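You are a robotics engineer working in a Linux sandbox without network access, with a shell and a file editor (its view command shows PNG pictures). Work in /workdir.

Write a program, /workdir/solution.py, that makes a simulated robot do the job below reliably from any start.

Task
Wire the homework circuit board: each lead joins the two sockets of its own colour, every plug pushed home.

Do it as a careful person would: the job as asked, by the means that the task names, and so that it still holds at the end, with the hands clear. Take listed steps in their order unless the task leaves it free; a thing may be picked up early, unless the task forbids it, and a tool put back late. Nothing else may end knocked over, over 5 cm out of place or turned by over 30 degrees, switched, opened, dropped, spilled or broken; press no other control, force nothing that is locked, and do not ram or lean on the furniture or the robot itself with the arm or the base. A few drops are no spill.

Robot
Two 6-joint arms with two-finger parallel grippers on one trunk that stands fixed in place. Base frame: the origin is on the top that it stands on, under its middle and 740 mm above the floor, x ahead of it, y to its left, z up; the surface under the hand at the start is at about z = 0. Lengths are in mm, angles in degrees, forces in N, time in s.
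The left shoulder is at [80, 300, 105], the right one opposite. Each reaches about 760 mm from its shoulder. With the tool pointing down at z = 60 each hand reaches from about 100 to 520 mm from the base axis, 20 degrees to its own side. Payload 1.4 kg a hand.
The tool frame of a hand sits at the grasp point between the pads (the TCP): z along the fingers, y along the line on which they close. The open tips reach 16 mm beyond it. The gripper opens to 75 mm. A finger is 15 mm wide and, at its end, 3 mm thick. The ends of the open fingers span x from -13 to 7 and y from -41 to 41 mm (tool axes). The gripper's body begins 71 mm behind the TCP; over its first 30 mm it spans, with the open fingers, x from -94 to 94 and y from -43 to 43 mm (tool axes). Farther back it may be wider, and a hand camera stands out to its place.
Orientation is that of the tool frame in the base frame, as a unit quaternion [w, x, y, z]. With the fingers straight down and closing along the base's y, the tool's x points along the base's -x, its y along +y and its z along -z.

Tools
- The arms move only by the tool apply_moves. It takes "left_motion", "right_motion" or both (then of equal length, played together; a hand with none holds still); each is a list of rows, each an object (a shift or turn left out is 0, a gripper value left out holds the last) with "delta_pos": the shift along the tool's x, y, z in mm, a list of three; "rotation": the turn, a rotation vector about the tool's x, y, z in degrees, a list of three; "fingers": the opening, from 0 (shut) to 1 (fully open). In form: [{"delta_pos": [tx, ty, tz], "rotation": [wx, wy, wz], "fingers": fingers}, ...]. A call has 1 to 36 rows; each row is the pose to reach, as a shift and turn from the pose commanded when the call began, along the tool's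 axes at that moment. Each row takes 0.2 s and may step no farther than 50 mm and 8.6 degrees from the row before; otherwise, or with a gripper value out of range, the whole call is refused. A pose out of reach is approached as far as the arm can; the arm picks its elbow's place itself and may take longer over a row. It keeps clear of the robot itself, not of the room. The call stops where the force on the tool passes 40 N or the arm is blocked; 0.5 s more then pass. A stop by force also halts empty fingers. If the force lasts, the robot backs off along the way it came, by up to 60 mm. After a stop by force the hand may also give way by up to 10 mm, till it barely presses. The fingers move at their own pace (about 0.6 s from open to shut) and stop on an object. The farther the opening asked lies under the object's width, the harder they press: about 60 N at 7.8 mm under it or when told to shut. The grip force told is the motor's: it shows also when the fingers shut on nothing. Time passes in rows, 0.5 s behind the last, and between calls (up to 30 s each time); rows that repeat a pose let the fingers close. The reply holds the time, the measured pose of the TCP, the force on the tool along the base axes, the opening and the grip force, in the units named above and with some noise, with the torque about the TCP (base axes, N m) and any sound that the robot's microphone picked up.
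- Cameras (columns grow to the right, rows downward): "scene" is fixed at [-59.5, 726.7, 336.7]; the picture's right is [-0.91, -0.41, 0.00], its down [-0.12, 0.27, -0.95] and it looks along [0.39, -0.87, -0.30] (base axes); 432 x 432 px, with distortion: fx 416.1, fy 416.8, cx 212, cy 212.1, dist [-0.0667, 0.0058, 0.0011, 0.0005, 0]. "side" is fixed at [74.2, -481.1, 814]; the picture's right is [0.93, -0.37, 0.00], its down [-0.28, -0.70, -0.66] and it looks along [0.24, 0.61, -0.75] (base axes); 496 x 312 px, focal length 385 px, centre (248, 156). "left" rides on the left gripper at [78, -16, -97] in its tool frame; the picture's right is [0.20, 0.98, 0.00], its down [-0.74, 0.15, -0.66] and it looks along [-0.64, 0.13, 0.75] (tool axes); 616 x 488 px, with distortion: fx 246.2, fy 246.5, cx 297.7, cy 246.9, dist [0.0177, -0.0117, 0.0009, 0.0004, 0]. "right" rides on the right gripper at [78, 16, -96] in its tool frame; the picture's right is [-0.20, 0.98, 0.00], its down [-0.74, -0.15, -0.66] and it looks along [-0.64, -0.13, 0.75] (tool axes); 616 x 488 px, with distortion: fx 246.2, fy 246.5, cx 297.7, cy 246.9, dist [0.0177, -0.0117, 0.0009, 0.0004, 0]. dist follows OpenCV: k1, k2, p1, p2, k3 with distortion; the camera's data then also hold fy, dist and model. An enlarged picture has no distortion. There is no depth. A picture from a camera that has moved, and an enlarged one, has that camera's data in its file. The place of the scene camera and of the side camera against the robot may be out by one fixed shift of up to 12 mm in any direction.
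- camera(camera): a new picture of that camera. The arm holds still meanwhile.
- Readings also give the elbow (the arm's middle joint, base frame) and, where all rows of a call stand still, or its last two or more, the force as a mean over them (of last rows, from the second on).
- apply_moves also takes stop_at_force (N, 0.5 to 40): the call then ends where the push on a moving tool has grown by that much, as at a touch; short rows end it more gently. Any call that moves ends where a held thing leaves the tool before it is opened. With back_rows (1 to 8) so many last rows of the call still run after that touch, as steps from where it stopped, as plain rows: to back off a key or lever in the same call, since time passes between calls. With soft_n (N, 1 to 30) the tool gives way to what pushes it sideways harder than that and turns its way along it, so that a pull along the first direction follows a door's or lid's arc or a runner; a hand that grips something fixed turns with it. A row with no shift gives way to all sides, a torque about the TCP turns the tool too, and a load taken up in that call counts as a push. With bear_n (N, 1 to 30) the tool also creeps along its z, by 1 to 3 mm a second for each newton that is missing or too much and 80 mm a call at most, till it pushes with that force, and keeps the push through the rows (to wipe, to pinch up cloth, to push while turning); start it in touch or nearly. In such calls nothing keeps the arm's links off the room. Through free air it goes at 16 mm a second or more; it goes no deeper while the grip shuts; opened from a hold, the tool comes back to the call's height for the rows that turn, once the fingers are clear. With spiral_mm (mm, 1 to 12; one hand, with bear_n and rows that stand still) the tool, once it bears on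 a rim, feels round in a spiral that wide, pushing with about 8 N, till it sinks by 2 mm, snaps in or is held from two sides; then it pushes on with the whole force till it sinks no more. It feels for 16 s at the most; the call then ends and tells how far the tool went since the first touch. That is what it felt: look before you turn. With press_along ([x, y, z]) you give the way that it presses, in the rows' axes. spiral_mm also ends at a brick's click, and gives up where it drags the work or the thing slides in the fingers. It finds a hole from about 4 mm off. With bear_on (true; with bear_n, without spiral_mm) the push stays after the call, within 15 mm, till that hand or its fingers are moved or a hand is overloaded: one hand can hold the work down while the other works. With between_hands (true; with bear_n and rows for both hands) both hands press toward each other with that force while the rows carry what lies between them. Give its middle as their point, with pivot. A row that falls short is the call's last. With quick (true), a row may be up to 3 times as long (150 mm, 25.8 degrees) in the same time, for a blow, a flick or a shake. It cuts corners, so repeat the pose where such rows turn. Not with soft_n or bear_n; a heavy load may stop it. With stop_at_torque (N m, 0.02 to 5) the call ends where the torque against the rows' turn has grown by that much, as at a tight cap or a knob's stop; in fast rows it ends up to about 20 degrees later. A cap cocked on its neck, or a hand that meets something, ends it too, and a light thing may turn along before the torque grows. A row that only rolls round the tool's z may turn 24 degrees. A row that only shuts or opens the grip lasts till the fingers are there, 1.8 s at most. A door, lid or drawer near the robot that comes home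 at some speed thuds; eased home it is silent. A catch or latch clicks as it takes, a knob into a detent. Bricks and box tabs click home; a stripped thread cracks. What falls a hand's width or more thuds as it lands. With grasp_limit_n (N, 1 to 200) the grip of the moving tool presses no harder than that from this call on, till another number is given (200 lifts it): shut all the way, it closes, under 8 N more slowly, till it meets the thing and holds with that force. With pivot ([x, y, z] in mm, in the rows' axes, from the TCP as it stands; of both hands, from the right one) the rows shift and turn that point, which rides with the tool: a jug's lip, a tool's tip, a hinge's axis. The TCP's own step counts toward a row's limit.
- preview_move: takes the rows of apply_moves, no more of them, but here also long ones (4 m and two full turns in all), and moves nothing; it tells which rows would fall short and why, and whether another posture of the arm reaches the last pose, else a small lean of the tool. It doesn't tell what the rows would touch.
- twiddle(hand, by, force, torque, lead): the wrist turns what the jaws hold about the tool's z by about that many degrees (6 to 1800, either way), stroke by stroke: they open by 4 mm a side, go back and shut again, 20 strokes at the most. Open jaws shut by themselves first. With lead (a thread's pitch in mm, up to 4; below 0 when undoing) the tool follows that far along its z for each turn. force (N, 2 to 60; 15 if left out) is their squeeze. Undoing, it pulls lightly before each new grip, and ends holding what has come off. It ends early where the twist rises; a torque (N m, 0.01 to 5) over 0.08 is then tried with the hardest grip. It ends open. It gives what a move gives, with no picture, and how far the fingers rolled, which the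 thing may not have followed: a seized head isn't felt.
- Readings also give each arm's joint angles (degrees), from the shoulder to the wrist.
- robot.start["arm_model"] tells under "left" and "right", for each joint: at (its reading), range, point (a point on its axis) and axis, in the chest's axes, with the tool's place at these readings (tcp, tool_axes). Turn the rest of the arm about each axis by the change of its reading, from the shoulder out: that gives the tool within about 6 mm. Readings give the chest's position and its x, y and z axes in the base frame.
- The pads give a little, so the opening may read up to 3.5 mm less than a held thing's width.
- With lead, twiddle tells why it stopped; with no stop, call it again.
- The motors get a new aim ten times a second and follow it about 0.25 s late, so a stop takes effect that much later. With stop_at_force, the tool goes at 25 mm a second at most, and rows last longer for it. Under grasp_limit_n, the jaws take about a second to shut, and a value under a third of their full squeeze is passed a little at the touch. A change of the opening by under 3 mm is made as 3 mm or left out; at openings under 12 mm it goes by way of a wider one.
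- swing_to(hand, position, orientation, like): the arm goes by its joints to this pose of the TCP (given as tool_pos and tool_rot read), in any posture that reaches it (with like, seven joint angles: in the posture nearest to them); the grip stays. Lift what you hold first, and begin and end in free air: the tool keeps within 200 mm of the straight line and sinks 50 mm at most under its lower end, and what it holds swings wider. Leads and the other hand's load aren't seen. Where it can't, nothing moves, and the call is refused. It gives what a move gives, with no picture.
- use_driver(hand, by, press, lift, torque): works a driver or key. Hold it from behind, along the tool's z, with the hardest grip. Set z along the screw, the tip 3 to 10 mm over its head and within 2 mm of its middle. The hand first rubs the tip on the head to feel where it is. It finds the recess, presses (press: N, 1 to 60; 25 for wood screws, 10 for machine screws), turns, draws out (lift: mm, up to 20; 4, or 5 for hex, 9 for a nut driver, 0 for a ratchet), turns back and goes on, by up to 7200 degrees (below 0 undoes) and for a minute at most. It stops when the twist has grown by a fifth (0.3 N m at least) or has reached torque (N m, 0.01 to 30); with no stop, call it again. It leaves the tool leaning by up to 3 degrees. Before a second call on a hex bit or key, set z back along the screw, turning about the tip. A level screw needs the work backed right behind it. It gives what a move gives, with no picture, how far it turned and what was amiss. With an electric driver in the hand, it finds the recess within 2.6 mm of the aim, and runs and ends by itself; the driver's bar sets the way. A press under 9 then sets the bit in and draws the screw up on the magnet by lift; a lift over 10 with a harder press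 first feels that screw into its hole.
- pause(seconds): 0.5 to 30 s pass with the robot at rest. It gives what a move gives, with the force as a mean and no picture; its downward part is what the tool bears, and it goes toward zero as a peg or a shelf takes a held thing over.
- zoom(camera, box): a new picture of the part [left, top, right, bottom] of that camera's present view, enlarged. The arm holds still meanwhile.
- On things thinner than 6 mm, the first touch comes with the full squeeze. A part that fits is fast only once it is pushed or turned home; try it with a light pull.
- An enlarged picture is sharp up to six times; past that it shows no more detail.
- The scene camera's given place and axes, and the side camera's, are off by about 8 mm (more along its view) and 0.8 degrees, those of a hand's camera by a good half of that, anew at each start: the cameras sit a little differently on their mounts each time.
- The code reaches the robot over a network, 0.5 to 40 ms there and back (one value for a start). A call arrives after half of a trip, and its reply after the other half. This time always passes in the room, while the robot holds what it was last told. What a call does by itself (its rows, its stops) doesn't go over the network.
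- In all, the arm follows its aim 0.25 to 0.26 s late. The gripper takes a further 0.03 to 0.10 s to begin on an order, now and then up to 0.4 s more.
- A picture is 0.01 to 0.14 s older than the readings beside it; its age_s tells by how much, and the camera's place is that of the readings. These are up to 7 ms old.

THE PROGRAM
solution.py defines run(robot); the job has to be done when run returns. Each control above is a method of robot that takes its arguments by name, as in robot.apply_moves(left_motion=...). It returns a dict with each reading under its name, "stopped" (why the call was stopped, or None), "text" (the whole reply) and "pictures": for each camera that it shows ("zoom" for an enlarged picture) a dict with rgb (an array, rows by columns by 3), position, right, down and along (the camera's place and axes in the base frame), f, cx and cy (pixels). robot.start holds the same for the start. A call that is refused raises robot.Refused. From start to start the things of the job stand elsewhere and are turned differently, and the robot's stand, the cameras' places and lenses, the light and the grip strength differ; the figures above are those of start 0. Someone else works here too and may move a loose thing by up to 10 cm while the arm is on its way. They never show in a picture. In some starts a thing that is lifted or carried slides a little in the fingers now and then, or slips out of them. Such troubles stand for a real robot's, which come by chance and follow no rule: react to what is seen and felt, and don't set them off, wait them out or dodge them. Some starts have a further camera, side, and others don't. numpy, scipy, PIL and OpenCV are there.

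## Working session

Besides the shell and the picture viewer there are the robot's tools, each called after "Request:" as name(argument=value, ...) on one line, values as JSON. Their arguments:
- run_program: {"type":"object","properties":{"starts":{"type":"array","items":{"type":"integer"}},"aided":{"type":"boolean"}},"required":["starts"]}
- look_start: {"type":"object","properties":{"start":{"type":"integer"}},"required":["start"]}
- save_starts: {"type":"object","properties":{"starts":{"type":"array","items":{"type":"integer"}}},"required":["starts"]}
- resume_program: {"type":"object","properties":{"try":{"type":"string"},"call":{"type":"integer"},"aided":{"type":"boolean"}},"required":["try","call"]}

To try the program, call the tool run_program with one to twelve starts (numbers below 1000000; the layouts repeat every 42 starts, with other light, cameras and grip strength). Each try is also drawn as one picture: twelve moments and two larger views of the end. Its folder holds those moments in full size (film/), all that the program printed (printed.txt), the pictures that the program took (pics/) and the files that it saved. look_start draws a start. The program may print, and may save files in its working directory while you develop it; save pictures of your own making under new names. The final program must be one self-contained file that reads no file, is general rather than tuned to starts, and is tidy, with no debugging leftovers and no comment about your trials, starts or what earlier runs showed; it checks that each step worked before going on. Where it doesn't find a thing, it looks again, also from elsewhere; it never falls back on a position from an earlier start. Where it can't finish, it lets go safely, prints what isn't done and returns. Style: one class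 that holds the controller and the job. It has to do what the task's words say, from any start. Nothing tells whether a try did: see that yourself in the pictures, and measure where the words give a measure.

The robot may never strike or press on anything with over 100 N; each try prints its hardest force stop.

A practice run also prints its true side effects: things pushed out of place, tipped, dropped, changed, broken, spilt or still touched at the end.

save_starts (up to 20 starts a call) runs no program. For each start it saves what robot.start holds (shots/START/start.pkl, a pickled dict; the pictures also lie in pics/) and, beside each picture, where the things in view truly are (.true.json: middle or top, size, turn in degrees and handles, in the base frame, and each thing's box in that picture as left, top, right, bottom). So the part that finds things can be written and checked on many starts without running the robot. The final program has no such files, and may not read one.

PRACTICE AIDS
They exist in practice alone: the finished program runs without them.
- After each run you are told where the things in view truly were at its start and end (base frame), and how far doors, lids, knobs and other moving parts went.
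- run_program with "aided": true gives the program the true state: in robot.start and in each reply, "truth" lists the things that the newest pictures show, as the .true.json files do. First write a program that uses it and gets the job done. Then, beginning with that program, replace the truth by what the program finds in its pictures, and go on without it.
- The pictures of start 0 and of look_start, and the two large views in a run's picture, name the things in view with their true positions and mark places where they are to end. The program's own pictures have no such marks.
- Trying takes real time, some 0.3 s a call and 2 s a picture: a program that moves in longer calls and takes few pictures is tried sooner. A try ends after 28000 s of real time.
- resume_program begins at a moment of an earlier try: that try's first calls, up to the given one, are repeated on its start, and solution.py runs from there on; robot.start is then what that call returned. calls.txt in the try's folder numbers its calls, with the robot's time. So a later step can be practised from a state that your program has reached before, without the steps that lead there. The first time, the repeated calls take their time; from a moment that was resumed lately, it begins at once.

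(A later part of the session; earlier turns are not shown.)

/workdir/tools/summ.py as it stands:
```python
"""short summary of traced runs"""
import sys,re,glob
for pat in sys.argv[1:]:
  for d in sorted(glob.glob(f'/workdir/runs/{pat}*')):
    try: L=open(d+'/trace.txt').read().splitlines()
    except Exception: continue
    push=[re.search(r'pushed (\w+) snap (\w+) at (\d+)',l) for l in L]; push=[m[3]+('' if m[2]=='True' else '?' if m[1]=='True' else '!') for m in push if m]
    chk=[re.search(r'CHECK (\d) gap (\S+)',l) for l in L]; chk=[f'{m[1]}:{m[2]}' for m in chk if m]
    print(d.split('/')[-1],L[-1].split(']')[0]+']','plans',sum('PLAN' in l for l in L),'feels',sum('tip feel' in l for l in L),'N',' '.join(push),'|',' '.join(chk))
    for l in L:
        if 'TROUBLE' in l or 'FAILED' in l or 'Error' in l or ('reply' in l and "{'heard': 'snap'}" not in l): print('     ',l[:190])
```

Request:
run_program(starts=[22,23,24,25,26,27,28,29,0,1,3,5], aided=true)

```text
start 22: the program ran to its end; ended at 905 s after 584 calls; force stops 0; side effects: none; picture: runs/027_start22/film.png
truly, at the start (base frame, mm): yellow test lead middle [203.0, 133.0, 5.0]; yellow banana plug middle [150.0, 252.0, 6.0], turned 10.0 degrees; yellow banana plug middle [190.0, 259.0, 6.0], turned 11.0 degrees; blue test lead middle [245.0, 86.0, 4.0]; blue banana plug middle [223.0, 212.0, 6.0], turned 0.0 degrees; blue banana plug middle [263.0, 212.0, 6.0], turned 0.0 degrees; red test lead middle [278.0, -160.0, 5.0]; red banana plug middle [163.0, -186.0, 6.0], turned 94.0 degrees; red banana plug middle [161.0, -146.0, 6.0], turned 93.0 degrees; black test lead middle [365.0, 133.0, 3.0]; black banana plug middle [305.0, 238.0, 6.0], turned 22.0 degrees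; black banana plug middle [342.0, 253.0, 6.0], turned 22.0 degrees; homework circuit board middle [445.0, 163.0, 63.0], turned -86.0 degrees; yellow fish t-shirt middle [426.0, 628.0, 32.0], its own corners (two of the hem, then the upper outer ends) [[408.0, 619.0, 21.0], [429.0, 613.0, 1.0], [445.0, 688.0, 1.0], [450.0, 523.0, 8.0]], the middle of its top edge [488.0, 624.0, 1.0], 19% lying open
truly, at the end (base frame, mm): yellow test lead middle [270.0, 186.0, 29.0]; yellow banana plug middle [375.0, 302.0, 45.0], turned -86.0 degrees; yellow banana plug middle [388.0, 98.0, 45.0], turned -87.0 degrees; blue test lead middle [273.0, 144.0, 23.0]; blue banana plug middle [378.0, 261.0, 45.0], turned 93.0 degrees; blue banana plug middle [390.0, 57.0, 45.0], turned 93.0 degrees; red test lead middle [286.0, 138.0, 33.0]; red banana plug middle [380.0, 220.0, 45.0], turned -86.0 degrees; red banana plug middle [385.0, 139.0, 45.0], turned -86.0 degrees; black test lead middle [278.0, 92.0, 22.0]; black banana plug middle [392.0, 16.0, 45.0], turned -87.0 degrees; black banana plug middle [383.0, 180.0, 45.0], turned -88.0 degrees; yellow fish t-shirt middle [426.0, 628.0, 32.0], its own corners (two of the hem, then the upper outer ends) [[408.0, 619.0, 21.0], [429.0, 613.0, 1.0], [445.0, 688.0, 1.0], [450.0, 523.0, 8.0]], the middle of its top edge [488.0, 624.0, 1.0], 19% lying open; homework circuit board middle [444.0, 163.0, 62.0], turned -87.0 degrees
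the red plug cannot be pushed in as it is held
seated [0, 1, 2, 3, 4, 5, 6, 7] calls 584 real 1474 s

start 23: the program ran to its end; ended at 1052 s after 637 calls; force stops 0; side effects: none; picture: runs/027_start23/film.png
truly, at the start (base frame, mm): yellow test lead middle [218.0, -15.0, 6.0]; yellow banana plug middle [203.0, 112.0, 6.0], turned 0.0 degrees; yellow banana plug middle [243.0, 112.0, 6.0], turned 0.0 degrees; blue test lead middle [287.0, -14.0, 5.0]; blue banana plug middle [271.0, 112.0, 6.0], turned 0.0 degrees; blue banana plug middle [311.0, 112.0, 6.0], turned 0.0 degrees; red test lead middle [358.0, -309.0, 5.0]; red banana plug middle [240.0, -309.0, 6.0], turned 81.0 degrees; red banana plug middle [247.0, -269.0, 6.0], turned 80.0 degrees; black test lead middle [359.0, -33.0, 3.0]; black banana plug middle [341.0, 85.0, 6.0], turned 2.0 degrees; black banana plug middle [382.0, 86.0, 6.0], turned 2.0 degrees; homework circuit board middle [461.0, 68.0, 62.0], turned -89.0 degrees; yellow fish t-shirt middle [476.0, 528.0, 32.0], its own corners (two of the hem, then the upper outer ends) [[458.0, 519.0, 21.0], [479.0, 513.0, 1.0], [495.0, 588.0, 1.0], [500.0, 423.0, 8.0]], the middle of its top edge [538.0, 524.0, 1.0], 19% lying open
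truly, at the end (base frame, mm): yellow test lead middle [284.0, 100.0, 30.0]; yellow banana plug middle [398.0, 210.0, 45.0], turned -88.0 degrees; yellow banana plug middle [403.0, 6.0, 45.0], turned -89.0 degrees; blue test lead middle [306.0, 58.0, 29.0]; blue banana plug middle [404.0, -35.0, 45.0], turned -88.0 degrees; blue banana plug middle [399.0, 169.0, 45.0], turned -87.0 degrees; red test lead middle [303.0, 56.0, 22.0]; red banana plug middle [402.0, 46.0, 45.0], turned 92.0 degrees; red banana plug middle [400.0, 129.0, 45.0], turned -89.0 degrees; black test lead middle [309.0, 12.0, 31.0]; black banana plug middle [401.0, 88.0, 45.0], turned -89.0 degrees; black banana plug middle [404.0, -76.0, 45.0], turned -89.0 degrees; yellow fish t-shirt middle [476.0, 528.0, 32.0], its own corners (two of the hem, then the upper outer ends) [[458.0, 519.0, 21.0], [479.0, 513.0, 1.0], [495.0, 588.0, 1.0], [500.0, 423.0, 8.0]], the middle of its top edge [538.0, 524.0, 1.0], 19% lying open; homework circuit board middle [461.0, 68.0, 62.0], turned -89.0 degrees
the red plug cannot be pushed in as it is held
the red plug cannot be pushed in as it is held
seated [0, 1, 2, 3, 4, 5, 6, 7] calls 637 real 1670 s

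start 24: the program ran to its end; ended at 1253 s after 769 calls; force stops 0; side effects: none; picture: runs/027_start24/film.png
truly, at the start (base frame, mm): yellow test lead middle [168.0, 85.0, 6.0]; yellow banana plug middle [153.0, 212.0, 6.0], turned 0.0 degrees; yellow banana plug middle [193.0, 212.0, 6.0], turned 0.0 degrees; blue test lead middle [237.0, 86.0, 4.0]; blue banana plug middle [221.0, 212.0, 6.0], turned 0.0 degrees; blue banana plug middle [263.0, 212.0, 6.0], turned 0.0 degrees; red test lead middle [341.0, -76.0, 5.0]; red banana plug middle [232.0, -120.0, 6.0], turned 102.0 degrees; red banana plug middle [224.0, -80.0, 6.0], turned 102.0 degrees; black test lead middle [300.0, 104.0, 4.0]; black banana plug middle [293.0, 223.0, 6.0], turned -3.0 degrees; black banana plug middle [333.0, 221.0, 6.0], turned -3.0 degrees; homework circuit board middle [416.0, 149.0, 62.0], turned -91.0 degrees; yellow fish t-shirt middle [426.0, 628.0, 32.0], its own corners (two of the hem, then the upper outer ends) [[408.0, 619.0, 21.0], [429.0, 613.0, 1.0], [445.0, 688.0, 1.0], [450.0, 523.0, 8.0]], the middle of its top edge [488.0, 624.0, 1.0], 19% lying open
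truly, at the end (base frame, mm): yellow test lead middle [253.0, 208.0, 31.0]; yellow banana plug middle [358.0, 293.0, 45.0], turned -91.0 degrees; yellow banana plug middle [355.0, 88.0, 45.0], turned -90.0 degrees; blue test lead middle [270.0, 138.0, 26.0]; blue banana plug middle [355.0, 47.0, 45.0], turned -90.0 degrees; blue banana plug middle [357.0, 252.0, 45.0], turned -90.0 degrees; red test lead middle [294.0, 148.0, 19.0]; red banana plug middle [357.0, 211.0, 45.0], turned -91.0 degrees; red banana plug middle [356.0, 129.0, 45.0], turned 89.0 degrees; black test lead middle [252.0, 90.0, 32.0]; black banana plug middle [354.0, 6.0, 45.0], turned -91.0 degrees; black banana plug middle [356.0, 170.0, 45.0], turned 92.0 degrees; yellow fish t-shirt middle [426.0, 628.0, 32.0], its own corners (two of the hem, then the upper outer ends) [[408.0, 619.0, 21.0], [429.0, 613.0, 1.0], [445.0, 688.0, 1.0], [450.0, 523.0, 8.0]], the middle of its top edge [488.0, 624.0, 1.0], 19% lying open; homework circuit board middle [416.0, 149.0, 62.0], turned -91.0 degrees
the black plug is not where it was seen
no loose black plug is to be seen
no loose black plug is to be seen
the red plug cannot be pushed in as it is held
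the red plug cannot be pushed in as it is held
the fingers did not close on the blue plug alone
the black plug did not go into its socket
seated [0, 1, 2, 3, 4, 5, 6, 7] calls 769 real 2152 s

start 25: the program ran to its end; ended at 1087 s after 657 calls; force stops 0; side effects: none; picture: runs/027_start25/film.png
truly, at the start (base frame, mm): yellow test lead middle [168.0, 35.0, 6.0]; yellow banana plug middle [153.0, 162.0, 6.0], turned 0.0 degrees; yellow banana plug middle [193.0, 162.0, 6.0], turned 0.0 degrees; blue test lead middle [237.0, 36.0, 4.0]; blue banana plug middle [221.0, 162.0, 6.0], turned 0.0 degrees; blue banana plug middle [262.0, 162.0, 6.0], turned 0.0 degrees; red test lead middle [254.0, -244.0, 5.0]; red banana plug middle [137.0, -242.0, 6.0], turned 80.0 degrees; red banana plug middle [144.0, -203.0, 6.0], turned 80.0 degrees; black test lead middle [303.0, 44.0, 4.0]; black banana plug middle [290.0, 162.0, 6.0], turned 0.0 degrees; black banana plug middle [331.0, 162.0, 6.0], turned 0.0 degrees; homework circuit board middle [458.0, 49.0, 62.0], turned -107.0 degrees; yellow fish t-shirt middle [426.0, 578.0, 32.0], its own corners (two of the hem, then the upper outer ends) [[408.0, 569.0, 21.0], [429.0, 563.0, 1.0], [445.0, 638.0, 1.0], [450.0, 473.0, 8.0]], the middle of its top edge [488.0, 574.0, 1.0], 19% lying open
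truly, at the end (base frame, mm): yellow test lead middle [325.0, 112.0, 29.0]; yellow banana plug middle [399.0, -2.0, 45.0], turned -103.0 degrees; yellow banana plug middle [444.0, 198.0, 45.0], turned -103.0 degrees; blue test lead middle [307.0, 77.0, 32.0]; blue banana plug middle [389.0, -42.0, 45.0], turned -102.0 degrees; blue banana plug middle [435.0, 158.0, 45.0], turned 77.0 degrees; red test lead middle [308.0, 78.0, 23.0]; red banana plug middle [408.0, 38.0, 45.0], turned 77.0 degrees; red banana plug middle [426.0, 118.0, 45.0], turned -103.0 degrees; black test lead middle [358.0, 15.0, 34.0]; black banana plug middle [380.0, -82.0, 45.0], turned -102.0 degrees; black banana plug middle [417.0, 78.0, 45.0], turned -102.0 degrees; yellow fish t-shirt middle [426.0, 578.0, 32.0], its own corners (two of the hem, then the upper outer ends) [[408.0, 569.0, 21.0], [429.0, 563.0, 1.0], [445.0, 638.0, 1.0], [450.0, 473.0, 8.0]], the middle of its top edge [488.0, 574.0, 1.0], 19% lying open; homework circuit board middle [471.0, 44.0, 62.0], turned -103.0 degrees
the red plug cannot be pushed in as it is held
the yellow plug did not go into its socket
seated [0, 1, 2, 3, 4, 5, 6, 7] calls 657 real 2093 s

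start 26: the program ran to its end; ended at 973 s after 598 calls; force stops 0; side effects: none; picture: runs/027_start26/film.png
truly, at the start (base frame, mm): yellow test lead middle [118.0, -15.0, 6.0]; yellow banana plug middle [103.0, 112.0, 6.0], turned 0.0 degrees; yellow banana plug middle [143.0, 112.0, 6.0], turned 0.0 degrees; blue test lead middle [187.0, -14.0, 5.0]; blue banana plug middle [171.0, 112.0, 6.0], turned 0.0 degrees; blue banana plug middle [211.0, 112.0, 6.0], turned 0.0 degrees; red test lead middle [291.0, -214.0, 5.0]; red banana plug middle [180.0, -254.0, 6.0], turned 100.0 degrees; red banana plug middle [174.0, -214.0, 6.0], turned 100.0 degrees; black test lead middle [292.0, 11.0, 3.0]; black banana plug middle [248.0, 122.0, 6.0], turned 15.0 degrees; black banana plug middle [288.0, 132.0, 6.0], turned 15.0 degrees; yellow fish t-shirt middle [376.0, 528.0, 32.0], its own corners (two of the hem, then the upper outer ends) [[358.0, 519.0, 21.0], [379.0, 513.0, 1.0], [395.0, 588.0, 1.0], [400.0, 423.0, 8.0]], the middle of its top edge [438.0, 524.0, 1.0], 19% lying open; homework circuit board middle [413.0, 41.0, 62.0], turned -76.0 degrees; pin tin middle [150.0, -290.0, -192.0], turned 4.0 degrees; notions tray middle [150.0, -290.0, -200.0], turned 0.0 degrees
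truly, at the end (base frame, mm): yellow test lead middle [250.0, 37.0, 32.0]; yellow banana plug middle [369.0, -33.0, 45.0], turned -77.0 degrees; yellow banana plug middle [323.0, 167.0, 45.0], turned 103.0 degrees; blue test lead middle [243.0, -5.0, 26.0]; blue banana plug middle [331.0, 127.0, 45.0], turned -75.0 degrees; blue banana plug middle [378.0, -73.0, 45.0], turned -76.0 degrees; red test lead middle [295.0, 24.0, 28.0]; red banana plug middle [360.0, 7.0, 45.0], turned 103.0 degrees; red banana plug middle [342.0, 87.0, 45.0], turned -77.0 degrees; black test lead middle [264.0, -57.0, 19.0]; black banana plug middle [351.0, 47.0, 45.0], turned -76.0 degrees; black banana plug middle [388.0, -112.0, 45.0], turned -76.0 degrees; yellow fish t-shirt middle [376.0, 528.0, 32.0], its own corners (two of the hem, then the upper outer ends) [[358.0, 519.0, 21.0], [379.0, 513.0, 1.0], [395.0, 588.0, 1.0], [400.0, 423.0, 8.0]], the middle of its top edge [438.0, 524.0, 1.0], 19% lying open; homework circuit board middle [414.0, 41.0, 62.0], turned -77.0 degrees; pin tin middle [150.0, -290.0, -192.0], turned 4.0 degrees; notions tray middle [150.0, -290.0, -200.0], turned 0.0 degrees
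the red plug cannot be pushed in as it is held
the yellow plug cannot be pushed in as it is held
seated [0, 1, 2, 3, 4, 5, 6, 7] calls 598 real 1506 s

start 27: the program ran to its end; ended at 853 s after 538 calls; force stops 0; side effects: none; picture: runs/027_start27/film.png
truly, at the start (base frame, mm): yellow test lead middle [174.0, 194.0, 6.0]; yellow banana plug middle [215.0, 315.0, 6.0], turned -25.0 degrees; yellow banana plug middle [251.0, 298.0, 6.0], turned -25.0 degrees; blue test lead middle [285.0, 88.0, 4.0]; blue banana plug middle [267.0, 215.0, 6.0], turned -1.0 degrees; blue banana plug middle [309.0, 214.0, 6.0], turned -1.0 degrees; red test lead middle [334.0, -236.0, 5.0]; red banana plug middle [220.0, -211.0, 6.0], turned 69.0 degrees; red banana plug middle [235.0, -174.0, 6.0], turned 68.0 degrees; black test lead middle [351.0, 152.0, 5.0]; black banana plug middle [346.0, 272.0, 6.0], turned -5.0 degrees; black banana plug middle [386.0, 268.0, 6.0], turned -4.0 degrees; homework circuit board middle [467.0, 176.0, 62.0], turned -92.0 degrees; yellow fish t-shirt middle [476.0, 628.0, 32.0], its own corners (two of the hem, then the upper outer ends) [[458.0, 619.0, 21.0], [479.0, 613.0, 1.0], [495.0, 688.0, 1.0], [500.0, 523.0, 8.0]], the middle of its top edge [538.0, 624.0, 1.0], 19% lying open
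truly, at the end (base frame, mm): yellow test lead middle [300.0, 225.0, 29.0]; yellow banana plug middle [425.0, 324.0, 45.0], turned -94.0 degrees; yellow banana plug middle [409.0, 120.0, 45.0], turned -94.0 degrees; blue test lead middle [298.0, 185.0, 26.0]; blue banana plug middle [422.0, 283.0, 45.0], turned -94.0 degrees; blue banana plug middle [405.0, 79.0, 45.0], turned -89.0 degrees; red test lead middle [403.0, 201.0, 41.0]; red banana plug middle [419.0, 242.0, 45.0], turned -92.0 degrees; red banana plug middle [413.0, 160.0, 45.0], turned -94.0 degrees; black test lead middle [323.0, 116.0, 37.0]; black banana plug middle [416.0, 201.0, 45.0], turned -96.0 degrees; black banana plug middle [402.0, 38.0, 45.0], turned -95.0 degrees; homework circuit board middle [474.0, 176.0, 62.0], turned -94.0 degrees; yellow fish t-shirt middle [476.0, 628.0, 32.0], its own corners (two of the hem, then the upper outer ends) [[458.0, 619.0, 21.0], [479.0, 613.0, 1.0], [495.0, 688.0, 1.0], [500.0, 523.0, 8.0]], the middle of its top edge [538.0, 624.0, 1.0], 19% lying open
seated [0, 1, 2, 3, 4, 5, 6, 7] calls 538 real 1412 s

start 28: the program ran to its end; ended at 871 s after 553 calls; force stops 1, the hardest at 40 N; side effects: none; picture: runs/027_start28/film.png
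truly, at the start (base frame, mm): yellow test lead middle [167.0, 85.0, 6.0]; yellow banana plug middle [153.0, 212.0, 6.0], turned 0.0 degrees; yellow banana plug middle [193.0, 212.0, 6.0], turned 0.0 degrees; blue test lead middle [302.0, 167.0, 3.0]; blue banana plug middle [259.0, 287.0, 6.0], turned 12.0 degrees; blue banana plug middle [298.0, 295.0, 6.0], turned 12.0 degrees; red test lead middle [262.0, -222.0, 5.0]; red banana plug middle [146.0, -206.0, 6.0], turned 73.0 degrees; red banana plug middle [158.0, -167.0, 6.0], turned 73.0 degrees; black test lead middle [284.0, 79.0, 4.0]; black banana plug middle [290.0, 197.0, 6.0], turned -7.0 degrees; black banana plug middle [332.0, 191.0, 6.0], turned -6.0 degrees; homework circuit board middle [467.0, 117.0, 62.0], turned -93.0 degrees; yellow fish t-shirt middle [426.0, 628.0, 32.0], its own corners (two of the hem, then the upper outer ends) [[408.0, 619.0, 21.0], [429.0, 613.0, 1.0], [445.0, 688.0, 1.0], [450.0, 523.0, 8.0]], the middle of its top edge [488.0, 624.0, 1.0], 19% lying open
truly, at the end (base frame, mm): yellow test lead middle [292.0, 162.0, 30.0]; yellow banana plug middle [415.0, 263.0, 45.0], turned -93.0 degrees; yellow banana plug middle [404.0, 59.0, 45.0], turned -93.0 degrees; blue test lead middle [320.0, 118.0, 27.0]; blue banana plug middle [402.0, 18.0, 45.0], turned 86.0 degrees; blue banana plug middle [413.0, 222.0, 45.0], turned 87.0 degrees; red test lead middle [302.0, 118.0, 24.0]; red banana plug middle [404.0, 100.0, 45.0], turned 87.0 degrees; red banana plug middle [410.0, 182.0, 45.0], turned -93.0 degrees; black test lead middle [308.0, 65.0, 28.0]; black banana plug middle [399.0, -23.0, 45.0], turned -93.0 degrees; black banana plug middle [408.0, 141.0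, 45.0], turned -65.0 degrees; homework circuit board middle [467.0, 117.0, 62.0], turned -93.0 degrees
the right hand was stopped in row 11 (right hand): the force on the tool passed its limit at 40 N (the readings are from after the stop); the commanded pose is now the measured one
seated [0, 1, 2, 3, 4, 5, 6, 7] calls 553 real 1424 s

start 29: the program ran to its end; ended at 1023 s after 621 calls; force stops 1, the hardest at 50 N; side effects: none; picture: runs/027_start29/film.png
truly, at the start (base frame, mm): yellow test lead middle [180.0, 125.0, 6.0]; yellow banana plug middle [152.0, 252.0, 6.0], turned 1.0 degrees; yellow banana plug middle [193.0, 252.0, 6.0], turned 2.0 degrees; blue test lead middle [220.0, 169.0, 6.0]; blue banana plug middle [243.0, 295.0, 6.0], turned -21.0 degrees; blue banana plug middle [282.0, 280.0, 6.0], turned -20.0 degrees; red test lead middle [297.0, -194.0, 5.0]; red banana plug middle [181.0, -182.0, 6.0], turned 75.0 degrees; red banana plug middle [191.0, -143.0, 6.0], turned 75.0 degrees; black test lead middle [302.0, 94.0, 3.0]; black banana plug middle [289.0, 212.0, 6.0], turned 0.0 degrees; black banana plug middle [330.0, 212.0, 6.0], turned 0.0 degrees; homework circuit board middle [423.0, 100.0, 62.0], turned -84.0 degrees; yellow fish t-shirt middle [426.0, 628.0, 32.0], its own corners (two of the hem, then the upper outer ends) [[408.0, 619.0, 21.0], [429.0, 613.0, 1.0], [445.0, 688.0, 1.0], [450.0, 523.0, 8.0]], the middle of its top edge [488.0, 624.0, 1.0], 19% lying open
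truly, at the end (base frame, mm): yellow test lead middle [297.0, 109.0, 31.0]; yellow banana plug middle [351.0, 235.0, 45.0], turned 96.0 degrees; yellow banana plug middle [377.0, 32.0, 45.0], turned -84.0 degrees; blue test lead middle [297.0, 69.0, 27.0]; blue banana plug middle [356.0, 194.0, 45.0], turned -82.0 degrees; blue banana plug middle [382.0, -9.0, 45.0], turned -83.0 degrees; red test lead middle [263.0, 96.0, 19.0]; red banana plug middle [371.0, 72.0, 45.0], turned 97.0 degrees; red banana plug middle [361.0, 154.0, 45.0], turned -83.0 degrees; black test lead middle [285.0, 19.0, 22.0]; black banana plug middle [387.0, -50.0, 45.0], turned -82.0 degrees; black banana plug middle [365.0, 113.0, 45.0], turned -82.0 degrees; yellow fish t-shirt middle [426.0, 628.0, 32.0], its own corners (two of the hem, then the upper outer ends) [[408.0, 619.0, 21.0], [429.0, 613.0, 1.0], [445.0, 688.0, 1.0], [450.0, 523.0, 8.0]], the middle of its top edge [488.0, 624.0, 1.0], 19% lying open; homework circuit board middle [428.0, 100.0, 62.0], turned -83.0 degrees
the left hand was stopped in row 4 (left hand): the force on the tool passed its limit at 50 N (the readings are from after the stop); the commanded pose is now the measured one
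the red plug cannot be pushed in as it is held
the red plug cannot be pushed in as it is held
the red plug cannot be pushed in as it is held
seated [0, 1, 2, 3, 4, 5, 6, 7] calls 621 real 1697 s

start 0: the program ran to its end; ended at 812 s after 516 calls; force stops 0; side effects: none; picture: runs/027_start0/film.png
truly, at the start (base frame, mm): yellow test lead middle [212.0, 104.0, 6.0]; yellow banana plug middle [201.0, 231.0, 6.0], turned -1.0 degrees; yellow banana plug middle [242.0, 230.0, 6.0], turned -1.0 degrees; blue test lead middle [286.0, 86.0, 4.0]; blue banana plug middle [271.0, 212.0, 6.0], turned 0.0 degrees; blue banana plug middle [312.0, 212.0, 6.0], turned 0.0 degrees; red test lead middle [391.0, -26.0, 4.0]; black test lead middle [352.0, 93.0, 4.0]; black banana plug middle [346.0, 212.0, 6.0], turned -3.0 degrees; black banana plug middle [386.0, 210.0, 6.0], turned -3.0 degrees; homework circuit board middle [520.0, 115.0, 62.0], turned -82.0 degrees; yellow fish t-shirt middle [476.0, 628.0, 32.0], its own corners (two of the hem, then the upper outer ends) [[458.0, 619.0, 21.0], [479.0, 613.0, 1.0], [495.0, 688.0, 1.0], [500.0, 523.0, 8.0]], the middle of its top edge [538.0, 624.0, 1.0], 19% lying open
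truly, at the end (base frame, mm): yellow test lead middle [343.0, 122.0, 29.0]; yellow banana plug middle [442.0, 249.0, 45.0], turned -82.0 degrees; yellow banana plug middle [470.0, 46.0, 45.0], turned -82.0 degrees; blue test lead middle [353.0, 94.0, 28.0]; blue banana plug middle [475.0, 5.0, 45.0], turned -81.0 degrees; blue banana plug middle [448.0, 208.0, 45.0], turned 98.0 degrees; red test lead middle [425.0, 102.0, 38.0]; red banana plug middle [465.0, 86.0, 45.0], turned -82.0 degrees; red banana plug middle [454.0, 168.0, 45.0], turned 98.0 degrees; black test lead middle [362.0, 29.0, 20.0]; black banana plug middle [459.0, 127.0, 45.0], turned -81.0 degrees; black banana plug middle [482.0, -35.0, 45.0], turned -81.0 degrees; yellow fish t-shirt middle [476.0, 628.0, 32.0], its own corners (two of the hem, then the upper outer ends) [[458.0, 619.0, 21.0], [479.0, 613.0, 1.0], [495.0, 688.0, 1.0], [500.0, 523.0, 8.0]], the middle of its top edge [538.0, 624.0, 1.0], 19% lying open; homework circuit board middle [522.0, 115.0, 62.0], turned -82.0 degrees
seated [0, 1, 2, 3, 4, 5, 6, 7] calls 516 real 1302 s

start 1: the program ran to its end; ended at 841 s after 554 calls; force stops 0; side effects: none; picture: runs/027_start1/film.png
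truly, at the start (base frame, mm): yellow test lead middle [205.0, 155.0, 5.0]; yellow banana plug middle [165.0, 278.0, 6.0], turned 7.0 degrees; yellow banana plug middle [206.0, 283.0, 6.0], turned 7.0 degrees; blue test lead middle [272.0, 171.0, 5.0]; blue banana plug middle [264.0, 296.0, 6.0], turned -3.0 degrees; blue banana plug middle [305.0, 294.0, 6.0], turned -2.0 degrees; red test lead middle [332.0, -189.0, 5.0]; red banana plug middle [216.0, -208.0, 6.0], turned 90.0 degrees; red banana plug middle [216.0, -168.0, 6.0], turned 90.0 degrees; black test lead middle [257.0, 97.0, 5.0]; black banana plug middle [291.0, 211.0, 6.0], turned -22.0 degrees; black banana plug middle [328.0, 195.0, 6.0], turned -22.0 degrees; homework circuit board middle [466.0, 117.0, 62.0], turned -107.0 degrees; yellow fish t-shirt middle [426.0, 628.0, 32.0], its own corners (two of the hem, then the upper outer ends) [[408.0, 619.0, 21.0], [429.0, 613.0, 1.0], [445.0, 688.0, 1.0], [450.0, 523.0, 8.0]], the middle of its top edge [488.0, 624.0, 1.0], 19% lying open
truly, at the end (base frame, mm): yellow test lead middle [307.0, 200.0, 30.0]; yellow banana plug middle [450.0, 271.0, 45.0], turned -106.0 degrees; yellow banana plug middle [391.0, 75.0, 45.0], turned -106.0 degrees; blue test lead middle [297.0, 163.0, 25.0]; blue banana plug middle [438.0, 232.0, 45.0], turned -106.0 degrees; blue banana plug middle [379.0, 36.0, 45.0], turned -106.0 degrees; red test lead middle [383.0, 149.0, 19.0]; red banana plug middle [426.0, 193.0, 45.0], turned -107.0 degrees; red banana plug middle [403.0, 115.0, 45.0], turned 73.0 degrees; black test lead middle [357.0, 70.0, 29.0]; black banana plug middle [414.0, 154.0, 45.0], turned -106.0 degrees; black banana plug middle [367.0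, -3.0, 45.0], turned -106.0 degrees; yellow fish t-shirt middle [426.0, 628.0, 32.0], its own corners (two of the hem, then the upper outer ends) [[408.0, 619.0, 21.0], [429.0, 613.0, 1.0], [445.0, 688.0, 1.0], [450.0, 523.0, 8.0]], the middle of its top edge [488.0, 624.0, 1.0], 19% lying open; homework circuit board middle [466.0, 117.0, 62.0], turned -107.0 degrees
the fingers did not close on the black plug alone
seated [0, 1, 2, 3, 4, 5, 6, 7] calls 554 real 1324 s

start 3: the program ran to its end; ended at 881 s after 558 calls; force stops 0; side effects: none; picture: runs/027_start3/film.png
truly, at the start (base frame, mm): yellow test lead middle [226.0, 56.0, 5.0]; yellow banana plug middle [201.0, 182.0, 6.0], turned 2.0 degrees; yellow banana plug middle [243.0, 184.0, 6.0], turned 2.0 degrees; blue test lead middle [272.0, 121.0, 5.0]; blue banana plug middle [290.0, 248.0, 6.0], turned -19.0 degrees; blue banana plug middle [327.0, 235.0, 6.0], turned -19.0 degrees; red test lead middle [381.0, -256.0, 5.0]; red banana plug middle [264.0, -263.0, 6.0], turned 84.0 degrees; red banana plug middle [269.0, -223.0, 6.0], turned 84.0 degrees; black test lead middle [354.0, 41.0, 3.0]; black banana plug middle [331.0, 158.0, 6.0], turned 4.0 degrees; black banana plug middle [372.0, 161.0, 6.0], turned 4.0 degrees; homework circuit board middle [476.0, 68.0, 62.0], turned -96.0 degrees; yellow fish t-shirt middle [476.0, 578.0, 32.0], its own corners (two of the hem, then the upper outer ends) [[458.0, 569.0, 21.0], [479.0, 563.0, 1.0], [495.0, 638.0, 1.0], [500.0, 473.0, 8.0]], the middle of its top edge [538.0, 574.0, 1.0], 19% lying open
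truly, at the end (base frame, mm): yellow test lead middle [308.0, 112.0, 23.0]; yellow banana plug middle [432.0, 217.0, 45.0], turned -95.0 degrees; yellow banana plug middle [411.0, 13.0, 45.0], turned -96.0 degrees; blue test lead middle [339.0, 69.0, 25.0]; blue banana plug middle [427.0, 176.0, 45.0], turned -95.0 degrees; blue banana plug middle [406.0, -28.0, 45.0], turned 84.0 degrees; red test lead middle [368.0, 81.0, 26.0]; red banana plug middle [415.0, 53.0, 45.0], turned -96.0 degrees; red banana plug middle [423.0, 135.0, 45.0], turned -96.0 degrees; black test lead middle [308.0, 2.0, 20.0]; black banana plug middle [419.0, 94.0, 45.0], turned -95.0 degrees; black banana plug middle [402.0, -69.0, 45.0], turned -95.0 degrees; yellow fish t-shirt middle [476.0, 578.0, 32.0], its own corners (two of the hem, then the upper outer ends) [[458.0, 569.0, 21.0], [479.0, 563.0, 1.0], [495.0, 638.0, 1.0], [500.0, 473.0, 8.0]], the middle of its top edge [538.0, 574.0, 1.0], 19% lying open; homework circuit board middle [477.0, 68.0, 62.0], turned -96.0 degrees
the red plug cannot be pushed in as it is held
the right hand was stopped in row 6 (right hand): the held thing left the tool; the commanded pose is now the measured one
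seated [0, 1, 2, 3, 4, 5, 6, 7] calls 558 real 1439 s

start 5: the program ran to its end; ended at 877 s after 549 calls; force stops 0; side effects: none; picture: runs/027_start5/film.png
truly, at the start (base frame, mm): yellow test lead middle [169.0, 85.0, 5.0]; yellow banana plug middle [153.0, 212.0, 6.0], turned 0.0 degrees; yellow banana plug middle [195.0, 212.0, 6.0], turned 0.0 degrees; blue test lead middle [236.0, 169.0, 7.0]; blue banana plug middle [255.0, 295.0, 6.0], turned -16.0 degrees; blue banana plug middle [294.0, 283.0, 6.0], turned -16.0 degrees; red test lead middle [262.0, -170.0, 5.0]; red banana plug middle [145.0, -180.0, 6.0], turned 86.0 degrees; red banana plug middle [148.0, -140.0, 6.0], turned 86.0 degrees; black test lead middle [333.0, 65.0, 3.0]; black banana plug middle [291.0, 177.0, 6.0], turned 14.0 degrees; black banana plug middle [332.0, 187.0, 6.0], turned 14.0 degrees; homework circuit board middle [449.0, 154.0, 62.0], turned -90.0 degrees; yellow fish t-shirt middle [426.0, 628.0, 32.0], its own corners (two of the hem, then the upper outer ends) [[408.0, 619.0, 21.0], [429.0, 613.0, 1.0], [445.0, 688.0, 1.0], [450.0, 523.0, 8.0]], the middle of its top edge [488.0, 624.0, 1.0], 19% lying open
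truly, at the end (base frame, mm): yellow test lead middle [272.0, 188.0, 29.0]; yellow banana plug middle [389.0, 297.0, 45.0], turned -89.0 degrees; yellow banana plug middle [390.0, 92.0, 45.0], turned -90.0 degrees; blue test lead middle [275.0, 145.0, 25.0]; blue banana plug middle [389.0, 256.0, 45.0], turned -89.0 degrees; blue banana plug middle [390.0, 51.0, 45.0], turned -90.0 degrees; red test lead middle [283.0, 152.0, 22.0]; red banana plug middle [388.0, 133.0, 45.0], turned 90.0 degrees; red banana plug middle [389.0, 215.0, 45.0], turned -90.0 degrees; black test lead middle [278.0, 98.0, 23.0]; black banana plug middle [389.0, 174.0, 45.0], turned -89.0 degrees; black banana plug middle [390.0, 10.0, 45.0], turned -89.0 degrees; yellow fish t-shirt middle [426.0, 628.0, 32.0], its own corners (two of the hem, then the upper outer ends) [[408.0, 619.0, 21.0], [429.0, 613.0, 1.0], [445.0, 688.0, 1.0], [450.0, 523.0, 8.0]], the middle of its top edge [488.0, 624.0, 1.0], 19% lying open; homework circuit board middle [449.0, 154.0, 62.0], turned -90.0 degrees
the red plug cannot be pushed in as it is held
seated [0, 1, 2, 3, 4, 5, 6, 7] calls 549 real 1420 s
```

```bash
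cd /workdir && python3 tools/summ.py 027 | cut -c1-230; grep -h -B12 "TROUBLE the red plug cannot" runs/027_start22/trace.txt runs/027_start5/trace.txt runs/027_start26/trace.txt| cut -c1-200
```

```text
027_start0 [515 808s] plans 9 feels 13 N 9 13 21 9 9 13 13 9 | 7:-1.0 3:-0.5 4:-0.5 2:-0.8 6:1.0 1:-0.5 5:-1.0 0:-0.8 0:-0.8 1:-0.5 2:-0.5 3:-0.5 4:-0.5 5:0.5 6:2.2 7:0.5 6:0.8
027_start1 [553 836s] plans 12 feels 10 N 13 13 9 9 9 9 13 9 | 3:-0.8 7:-0.5 2:-0.5 4:-0.2 6:-0.2 1:-0.8 5:-0.5 0:-0.5 0:-0.5 1:-0.5 2:-0.8 3:-0.8 4:-0.8 5:-0.5 6:-0.5 7:-0.8
      [112 163s] TROUBLE the fingers did not close on the black plug alone
      [477 741s]     reply None {'right hand out of reach, approached as far as the arm can': 'row 3 (row 3: the arm would meet the other arm; short by 4.0 mm and 0.0 degrees)'}
027_start22 [583 901s] plans 12 feels 13 N 9 13 9 9 13 9 13 9 | 7:-1.0 3:-0.8 2:-0.8 4:0.0 6:-0.5 1:-0.8 5:-0.8 0:-0.8 0:-0.5 1:-0.5 2:-0.5 3:-0.5 4:0.0 5:-0.5 6:-0.5 7:-0.5
      [266 415s] TROUBLE the red plug cannot be pushed in as it is held
027_start23 [636 1047s] plans 14 feels 14 N 13 13 9 13 13 9 17 13 | 7:-1.0 3:-0.8 2:-0.8 4:-1.0 6:-0.8 1:-0.8 5:-0.8 0:-0.5 0:-0.8 1:-0.8 2:-0.8 3:-1.0 4:-1.0 5:-0.8 6:-0.8 7:-0.5
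      [211 356s] TROUBLE the red plug cannot be pushed in as it is held
      [300 498s] TROUBLE the red plug cannot be pushed in as it is held
027_start24 [768 1249s] plans 15 feels 20 N 13 13 9 9 9 13 13 13 | 7:-1.0 2:-0.5 4:-0.5 6:-0.5 1:-0.5 5:-0.5 0:-0.8 3:-0.5 0:-0.5 1:-0.5 2:-0.5 3:-0.5 4:-0.5 5:-0.5 6:-0.5 7:-0.5
      [160 236s] TROUBLE the black plug is not where it was seen
      [162 238s]     reply None {'left hand out of reach, approached as far as the arm can': 'row 1 (row 1: the arm would meet the other arm; short by 41.0 mm and 0.0 degrees)'}
      [163 239s]     reply None {'left hand out of reach, approached as far as the arm can': "row 2 (row 2: the arm would meet the robot's body; short by 26.0 mm and 2.0 degrees)"}
      [164 242s]     reply None {'right hand out of reach, approached as far as the arm can': 'row 8 (row 8: the arm would meet the other arm; short by 10.0 mm and 2.0 degrees)'}
      [191 311s] TROUBLE no loose black plug is to be seen
      [222 383s] TROUBLE no loose black plug is to be seen
      [241 414s] TROUBLE the red plug cannot be pushed in as it is held
      [322 551s] TROUBLE the red plug cannot be pushed in as it is held
      [451 756s] TROUBLE the fingers did not close on the blue plug alone
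      [691 1141s] TROUBLE the black plug did not go into its socket
027_start25 [656 1083s] plans 12 feels 20 N 9 13 9 17 27? 24 13 13 13 | 7:-0.8 3:-0.5 2:-0.2 4:-0.5 6:1.8 6:2.0 6:1.8 6:-0.5 1:-0.5 5:-0.8 0:-0.5 0:-0.5 1:-0.5 2:-0.5 3:-0.5 4:-0.8 5:-0.5 6:-0.2 7:-0.5
      [238 379s] TROUBLE the red plug cannot be pushed in as it is held
      [583 976s] TROUBLE the yellow plug did not go into its socket
027_start26 [597 970s] plans 12 feels 12 N 13 9 13 13 13 13 9 13 | 7:-1.0 3:-0.8 2:-0.5 4:-0.5 6:0.5 1:0.8 5:0.5 0:-0.5 0:-0.8 1:0.8 2:-0.8 3:-0.5 4:-0.8 5:0.2 6:0.8 7:-0.8
      [245 399s] TROUBLE the red plug cannot be pushed in as it is held
      [521 871s] TROUBLE the yellow plug cannot be pushed in as it is held
027_start27 [537 849s] plans 11 feels 12 N 9 17 9 17 9 17 9 13 | 7:0.5 3:-0.5 4:-0.5 2:-0.5 6:0.2 1:-0.2 5:-0.2 0:-0.5 0:-0.5 1:-0.2 2:-0.5 3:-0.5 4:-0.5 5:-0.5 6:0.2 7:0.5
027_start28 [552 867s] plans 12 feels 10 N 13 13 9 13 9 9 9 13 | 3:-0.5 7:-0.8 2:-0.8 4:1.0 6:-0.8 1:-0.8 5:-1.0 0:-0.5 0:-0.5 1:-0.5 2:-0.8 3:-0.5 4:0.8 5:-0.5 6:-0.8 7:-0.8
      [313 506s]     reply stopped in row 11 (right hand): the force on the tool passed its limit at 40 N (the readings are from after the stop); the commanded pose is now the measured one {}
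      [313 506s] TROUBLE the right hand was stopped in row 11 (right hand): the force on the tool passed its limit at 40 N (the readings are from after the stop); the commanded pose is now the mea
027_start29 [620 1018s] plans 15 feels 12 N 13 17 9 9 9 13 13 17 | 7:-1.0 3:0.2 2:-0.8 1:-1.0 6:-0.5 5:-1.0 0:-0.8 4:-1.0 0:-0.8 1:-0.8 2:-0.8 3:0.5 4:-0.5 5:-0.8 6:-0.8 7:-1.0
      [52 90s]     reply stopped in row 4 (left hand): the force on the tool passed its limit at 50 N (the readings are from after the stop); the commanded pose is now the measured one {}
      [52 90s] TROUBLE the left hand was stopped in row 4 (left hand): the force on the tool passed its limit at 50 N (the readings are from after the stop); the commanded pose is now the measured
      [270 464s] TROUBLE the red plug cannot be pushed in as it is held
      [293 506s] TROUBLE the red plug cannot be pushed in as it is held
      [317 547s] TROUBLE the red plug cannot be pushed in as it is held
027_start3 [557 876s] plans 12 feels 10 N 13 9 13 13 13 9 13 13 | 7:-0.5 3:-0.5 2:-0.5 4:-0.5 1:-0.5 6:-0.5 5:-0.2 0:-0.5 0:-0.5 1:-0.5 2:-0.5 3:-0.5 4:-0.5 5:-0.8 6:-0.8 7:-1.0
      [242 383s] TROUBLE the red plug cannot be pushed in as it is held
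      [467 752s]     reply stopped in row 6 (right hand): the held thing left the tool; the commanded pose is now the measured one {}
      [467 752s] TROUBLE the right hand was stopped in row 6 (right hand): the held thing left the tool; the commanded pose is now the measured one
027_start5 [548 873s] plans 11 feels 12 N 13 17 9 9 17 13 13 13 | 7:-0.5 3:-0.5 2:-0.5 4:0.8 6:-0.5 1:-0.5 5:-0.5 0:-0.5 0:-0.2 1:-0.5 2:-0.5 3:-0.5 4:0.8 5:-0.5 6:-0.5 7:-0.5
      [252 408s] TROUBLE the red plug cannot be pushed in as it is held
[249 388s] CHECK 2 gap -0.8 fit 203 rim 20 true gap 0.9 board [394.1 160.4] 3.0
[249 388s] STEP seated [2, 3, 7]
[252 396s] survey right [ 167. -102.  152.] red(167,-67,-96|1.26) blue(266,212,88|0.74)
[253 396s]   inspect red [ 175. -103.] -> None true [161.5 -75.    6. ] 83 tilt 90
[254 396s]   inspect red [167. -67.] -> [167.5 -66.8   5.8] -96 score 1.30 lead 1.00 sup 1.00 true [161.5 -75.    6. ] 83 tilt 90
[254 396s] PLAN red [167. -67.] left flip 0.0 skew 0.0 roll 0.0 tilt 35.0 ahead 11.2 open 25.0 cost 0.0 land None
[258 408s]   inspect red [167. -67.] -> [161.8 -82.2   7.1] -97 score 1.12 lead 0.52 sup 1.00 true [161.5 -75.    6. ] 83 tilt 90
[260 409s]   low look [162.3 -61.5  15.2] -97 edge 0.51
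[263 412s]   touch left off [-1.1 -2.2 -1.5] F [-0.6, -1.9, -0.2]
[264 413s]   shut 11.1
[265 415s]   picked w 11.1 53.3 held [-3.4  0.  14.7]
[266 415s]   held change along 1.7 up 5.2 side -0.3 pitch 17.5 tip 14.4 looks 1
[266 415s] TROUBLE the red plug cannot be pushed in as it is held
--
[235 384s] CHECK 2 gap -0.5 fit 214 rim 20 true gap 1.0 board [399. 154.] 0.0
[235 384s] STEP seated [2, 3, 7]
[238 390s] survey right [ 166. -185.  152.] red(221,-83,-98|0.99)
[239 390s]   inspect red [ 155. -186.] -> None true [218.5 -89.    6. ] 83 tilt 90
[240 390s]   inspect red [221. -83.] -> [221.9 -83.1   5.8] -97 score 1.19 lead 1.00 sup 0.90 true [218.5 -89.    6. ] 83 tilt 90
[240 390s] PLAN red [222. -83.] left flip 0.0 skew 0.0 roll 0.0 tilt 35.0 ahead 11.2 open 25.0 cost 0.0 land None
[244 402s]   inspect red [222. -83.] -> [220.  -86.7   6.2] -97 score 1.20 lead 0.67 sup 1.00 true [218.5 -89.    6. ] 83 tilt 90
[246 403s]   low look [219.6 -81.6   8.8] -97 edge 0.70
[249 406s]   touch left off [-0.6 -0.7 -0.3] F [-1.8, 1.8, 1.3]
[250 407s]   shut 10.4
[251 408s]   picked w 10.4 59.4 held [-2.9  0.  14.9]
[252 408s]   held change along -0.6 up 4.1 side -0.2 pitch 16.5 tip 12.9 looks 1
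[252 408s] TROUBLE the red plug cannot be pushed in as it is held
--
[227 372s] STEP seated [2, 3, 7]
[230 378s] survey right [ 211. -246.  150.] red(199,-213,-104|1.14)
[231 378s]   inspect red [ 185. -255.] -> None true [ 198.  -214.1    6. ] -104 tilt 90
[232 378s]   inspect red [ 199. -213.] -> [ 199.6 -212.9    5.7] -104 score 1.29 lead 1.00 sup 0.97 true [ 198.  -214.1    6. ] -104 tilt 90
[233 378s]   preview left [ 202. -202.   17.] 44 True
[233 378s] PLAN red [ 200. -213.] left flip 0.0 skew 0.0 roll 0.0 tilt 35.0 ahead 11.2 open 25.0 cost 0.1 land None
[237 392s]   inspect red [ 200. -213.] -> [ 198.2 -223.5    6.8] -105 score 1.18 lead 0.67 sup 1.00 true [ 198.  -214.1    6. ] -104 tilt 90
[239 394s]   low look [ 198.2 -213.5   13.2] -104 edge 0.69
[242 396s]   touch left off [-0.8 -3.7 -0.9] F [-2.3, 3.5, -0.5]
[243 398s]   shut 10.9
[244 399s]   picked w 10.9 56.8 held [-1.3  0.  13.6]
[245 399s]   held change along -1.7 up 2.7 side -0.0 pitch 13.8 tip 10.3 looks 1
[245 399s] TROUBLE the red plug cannot be pushed in as it is held
```

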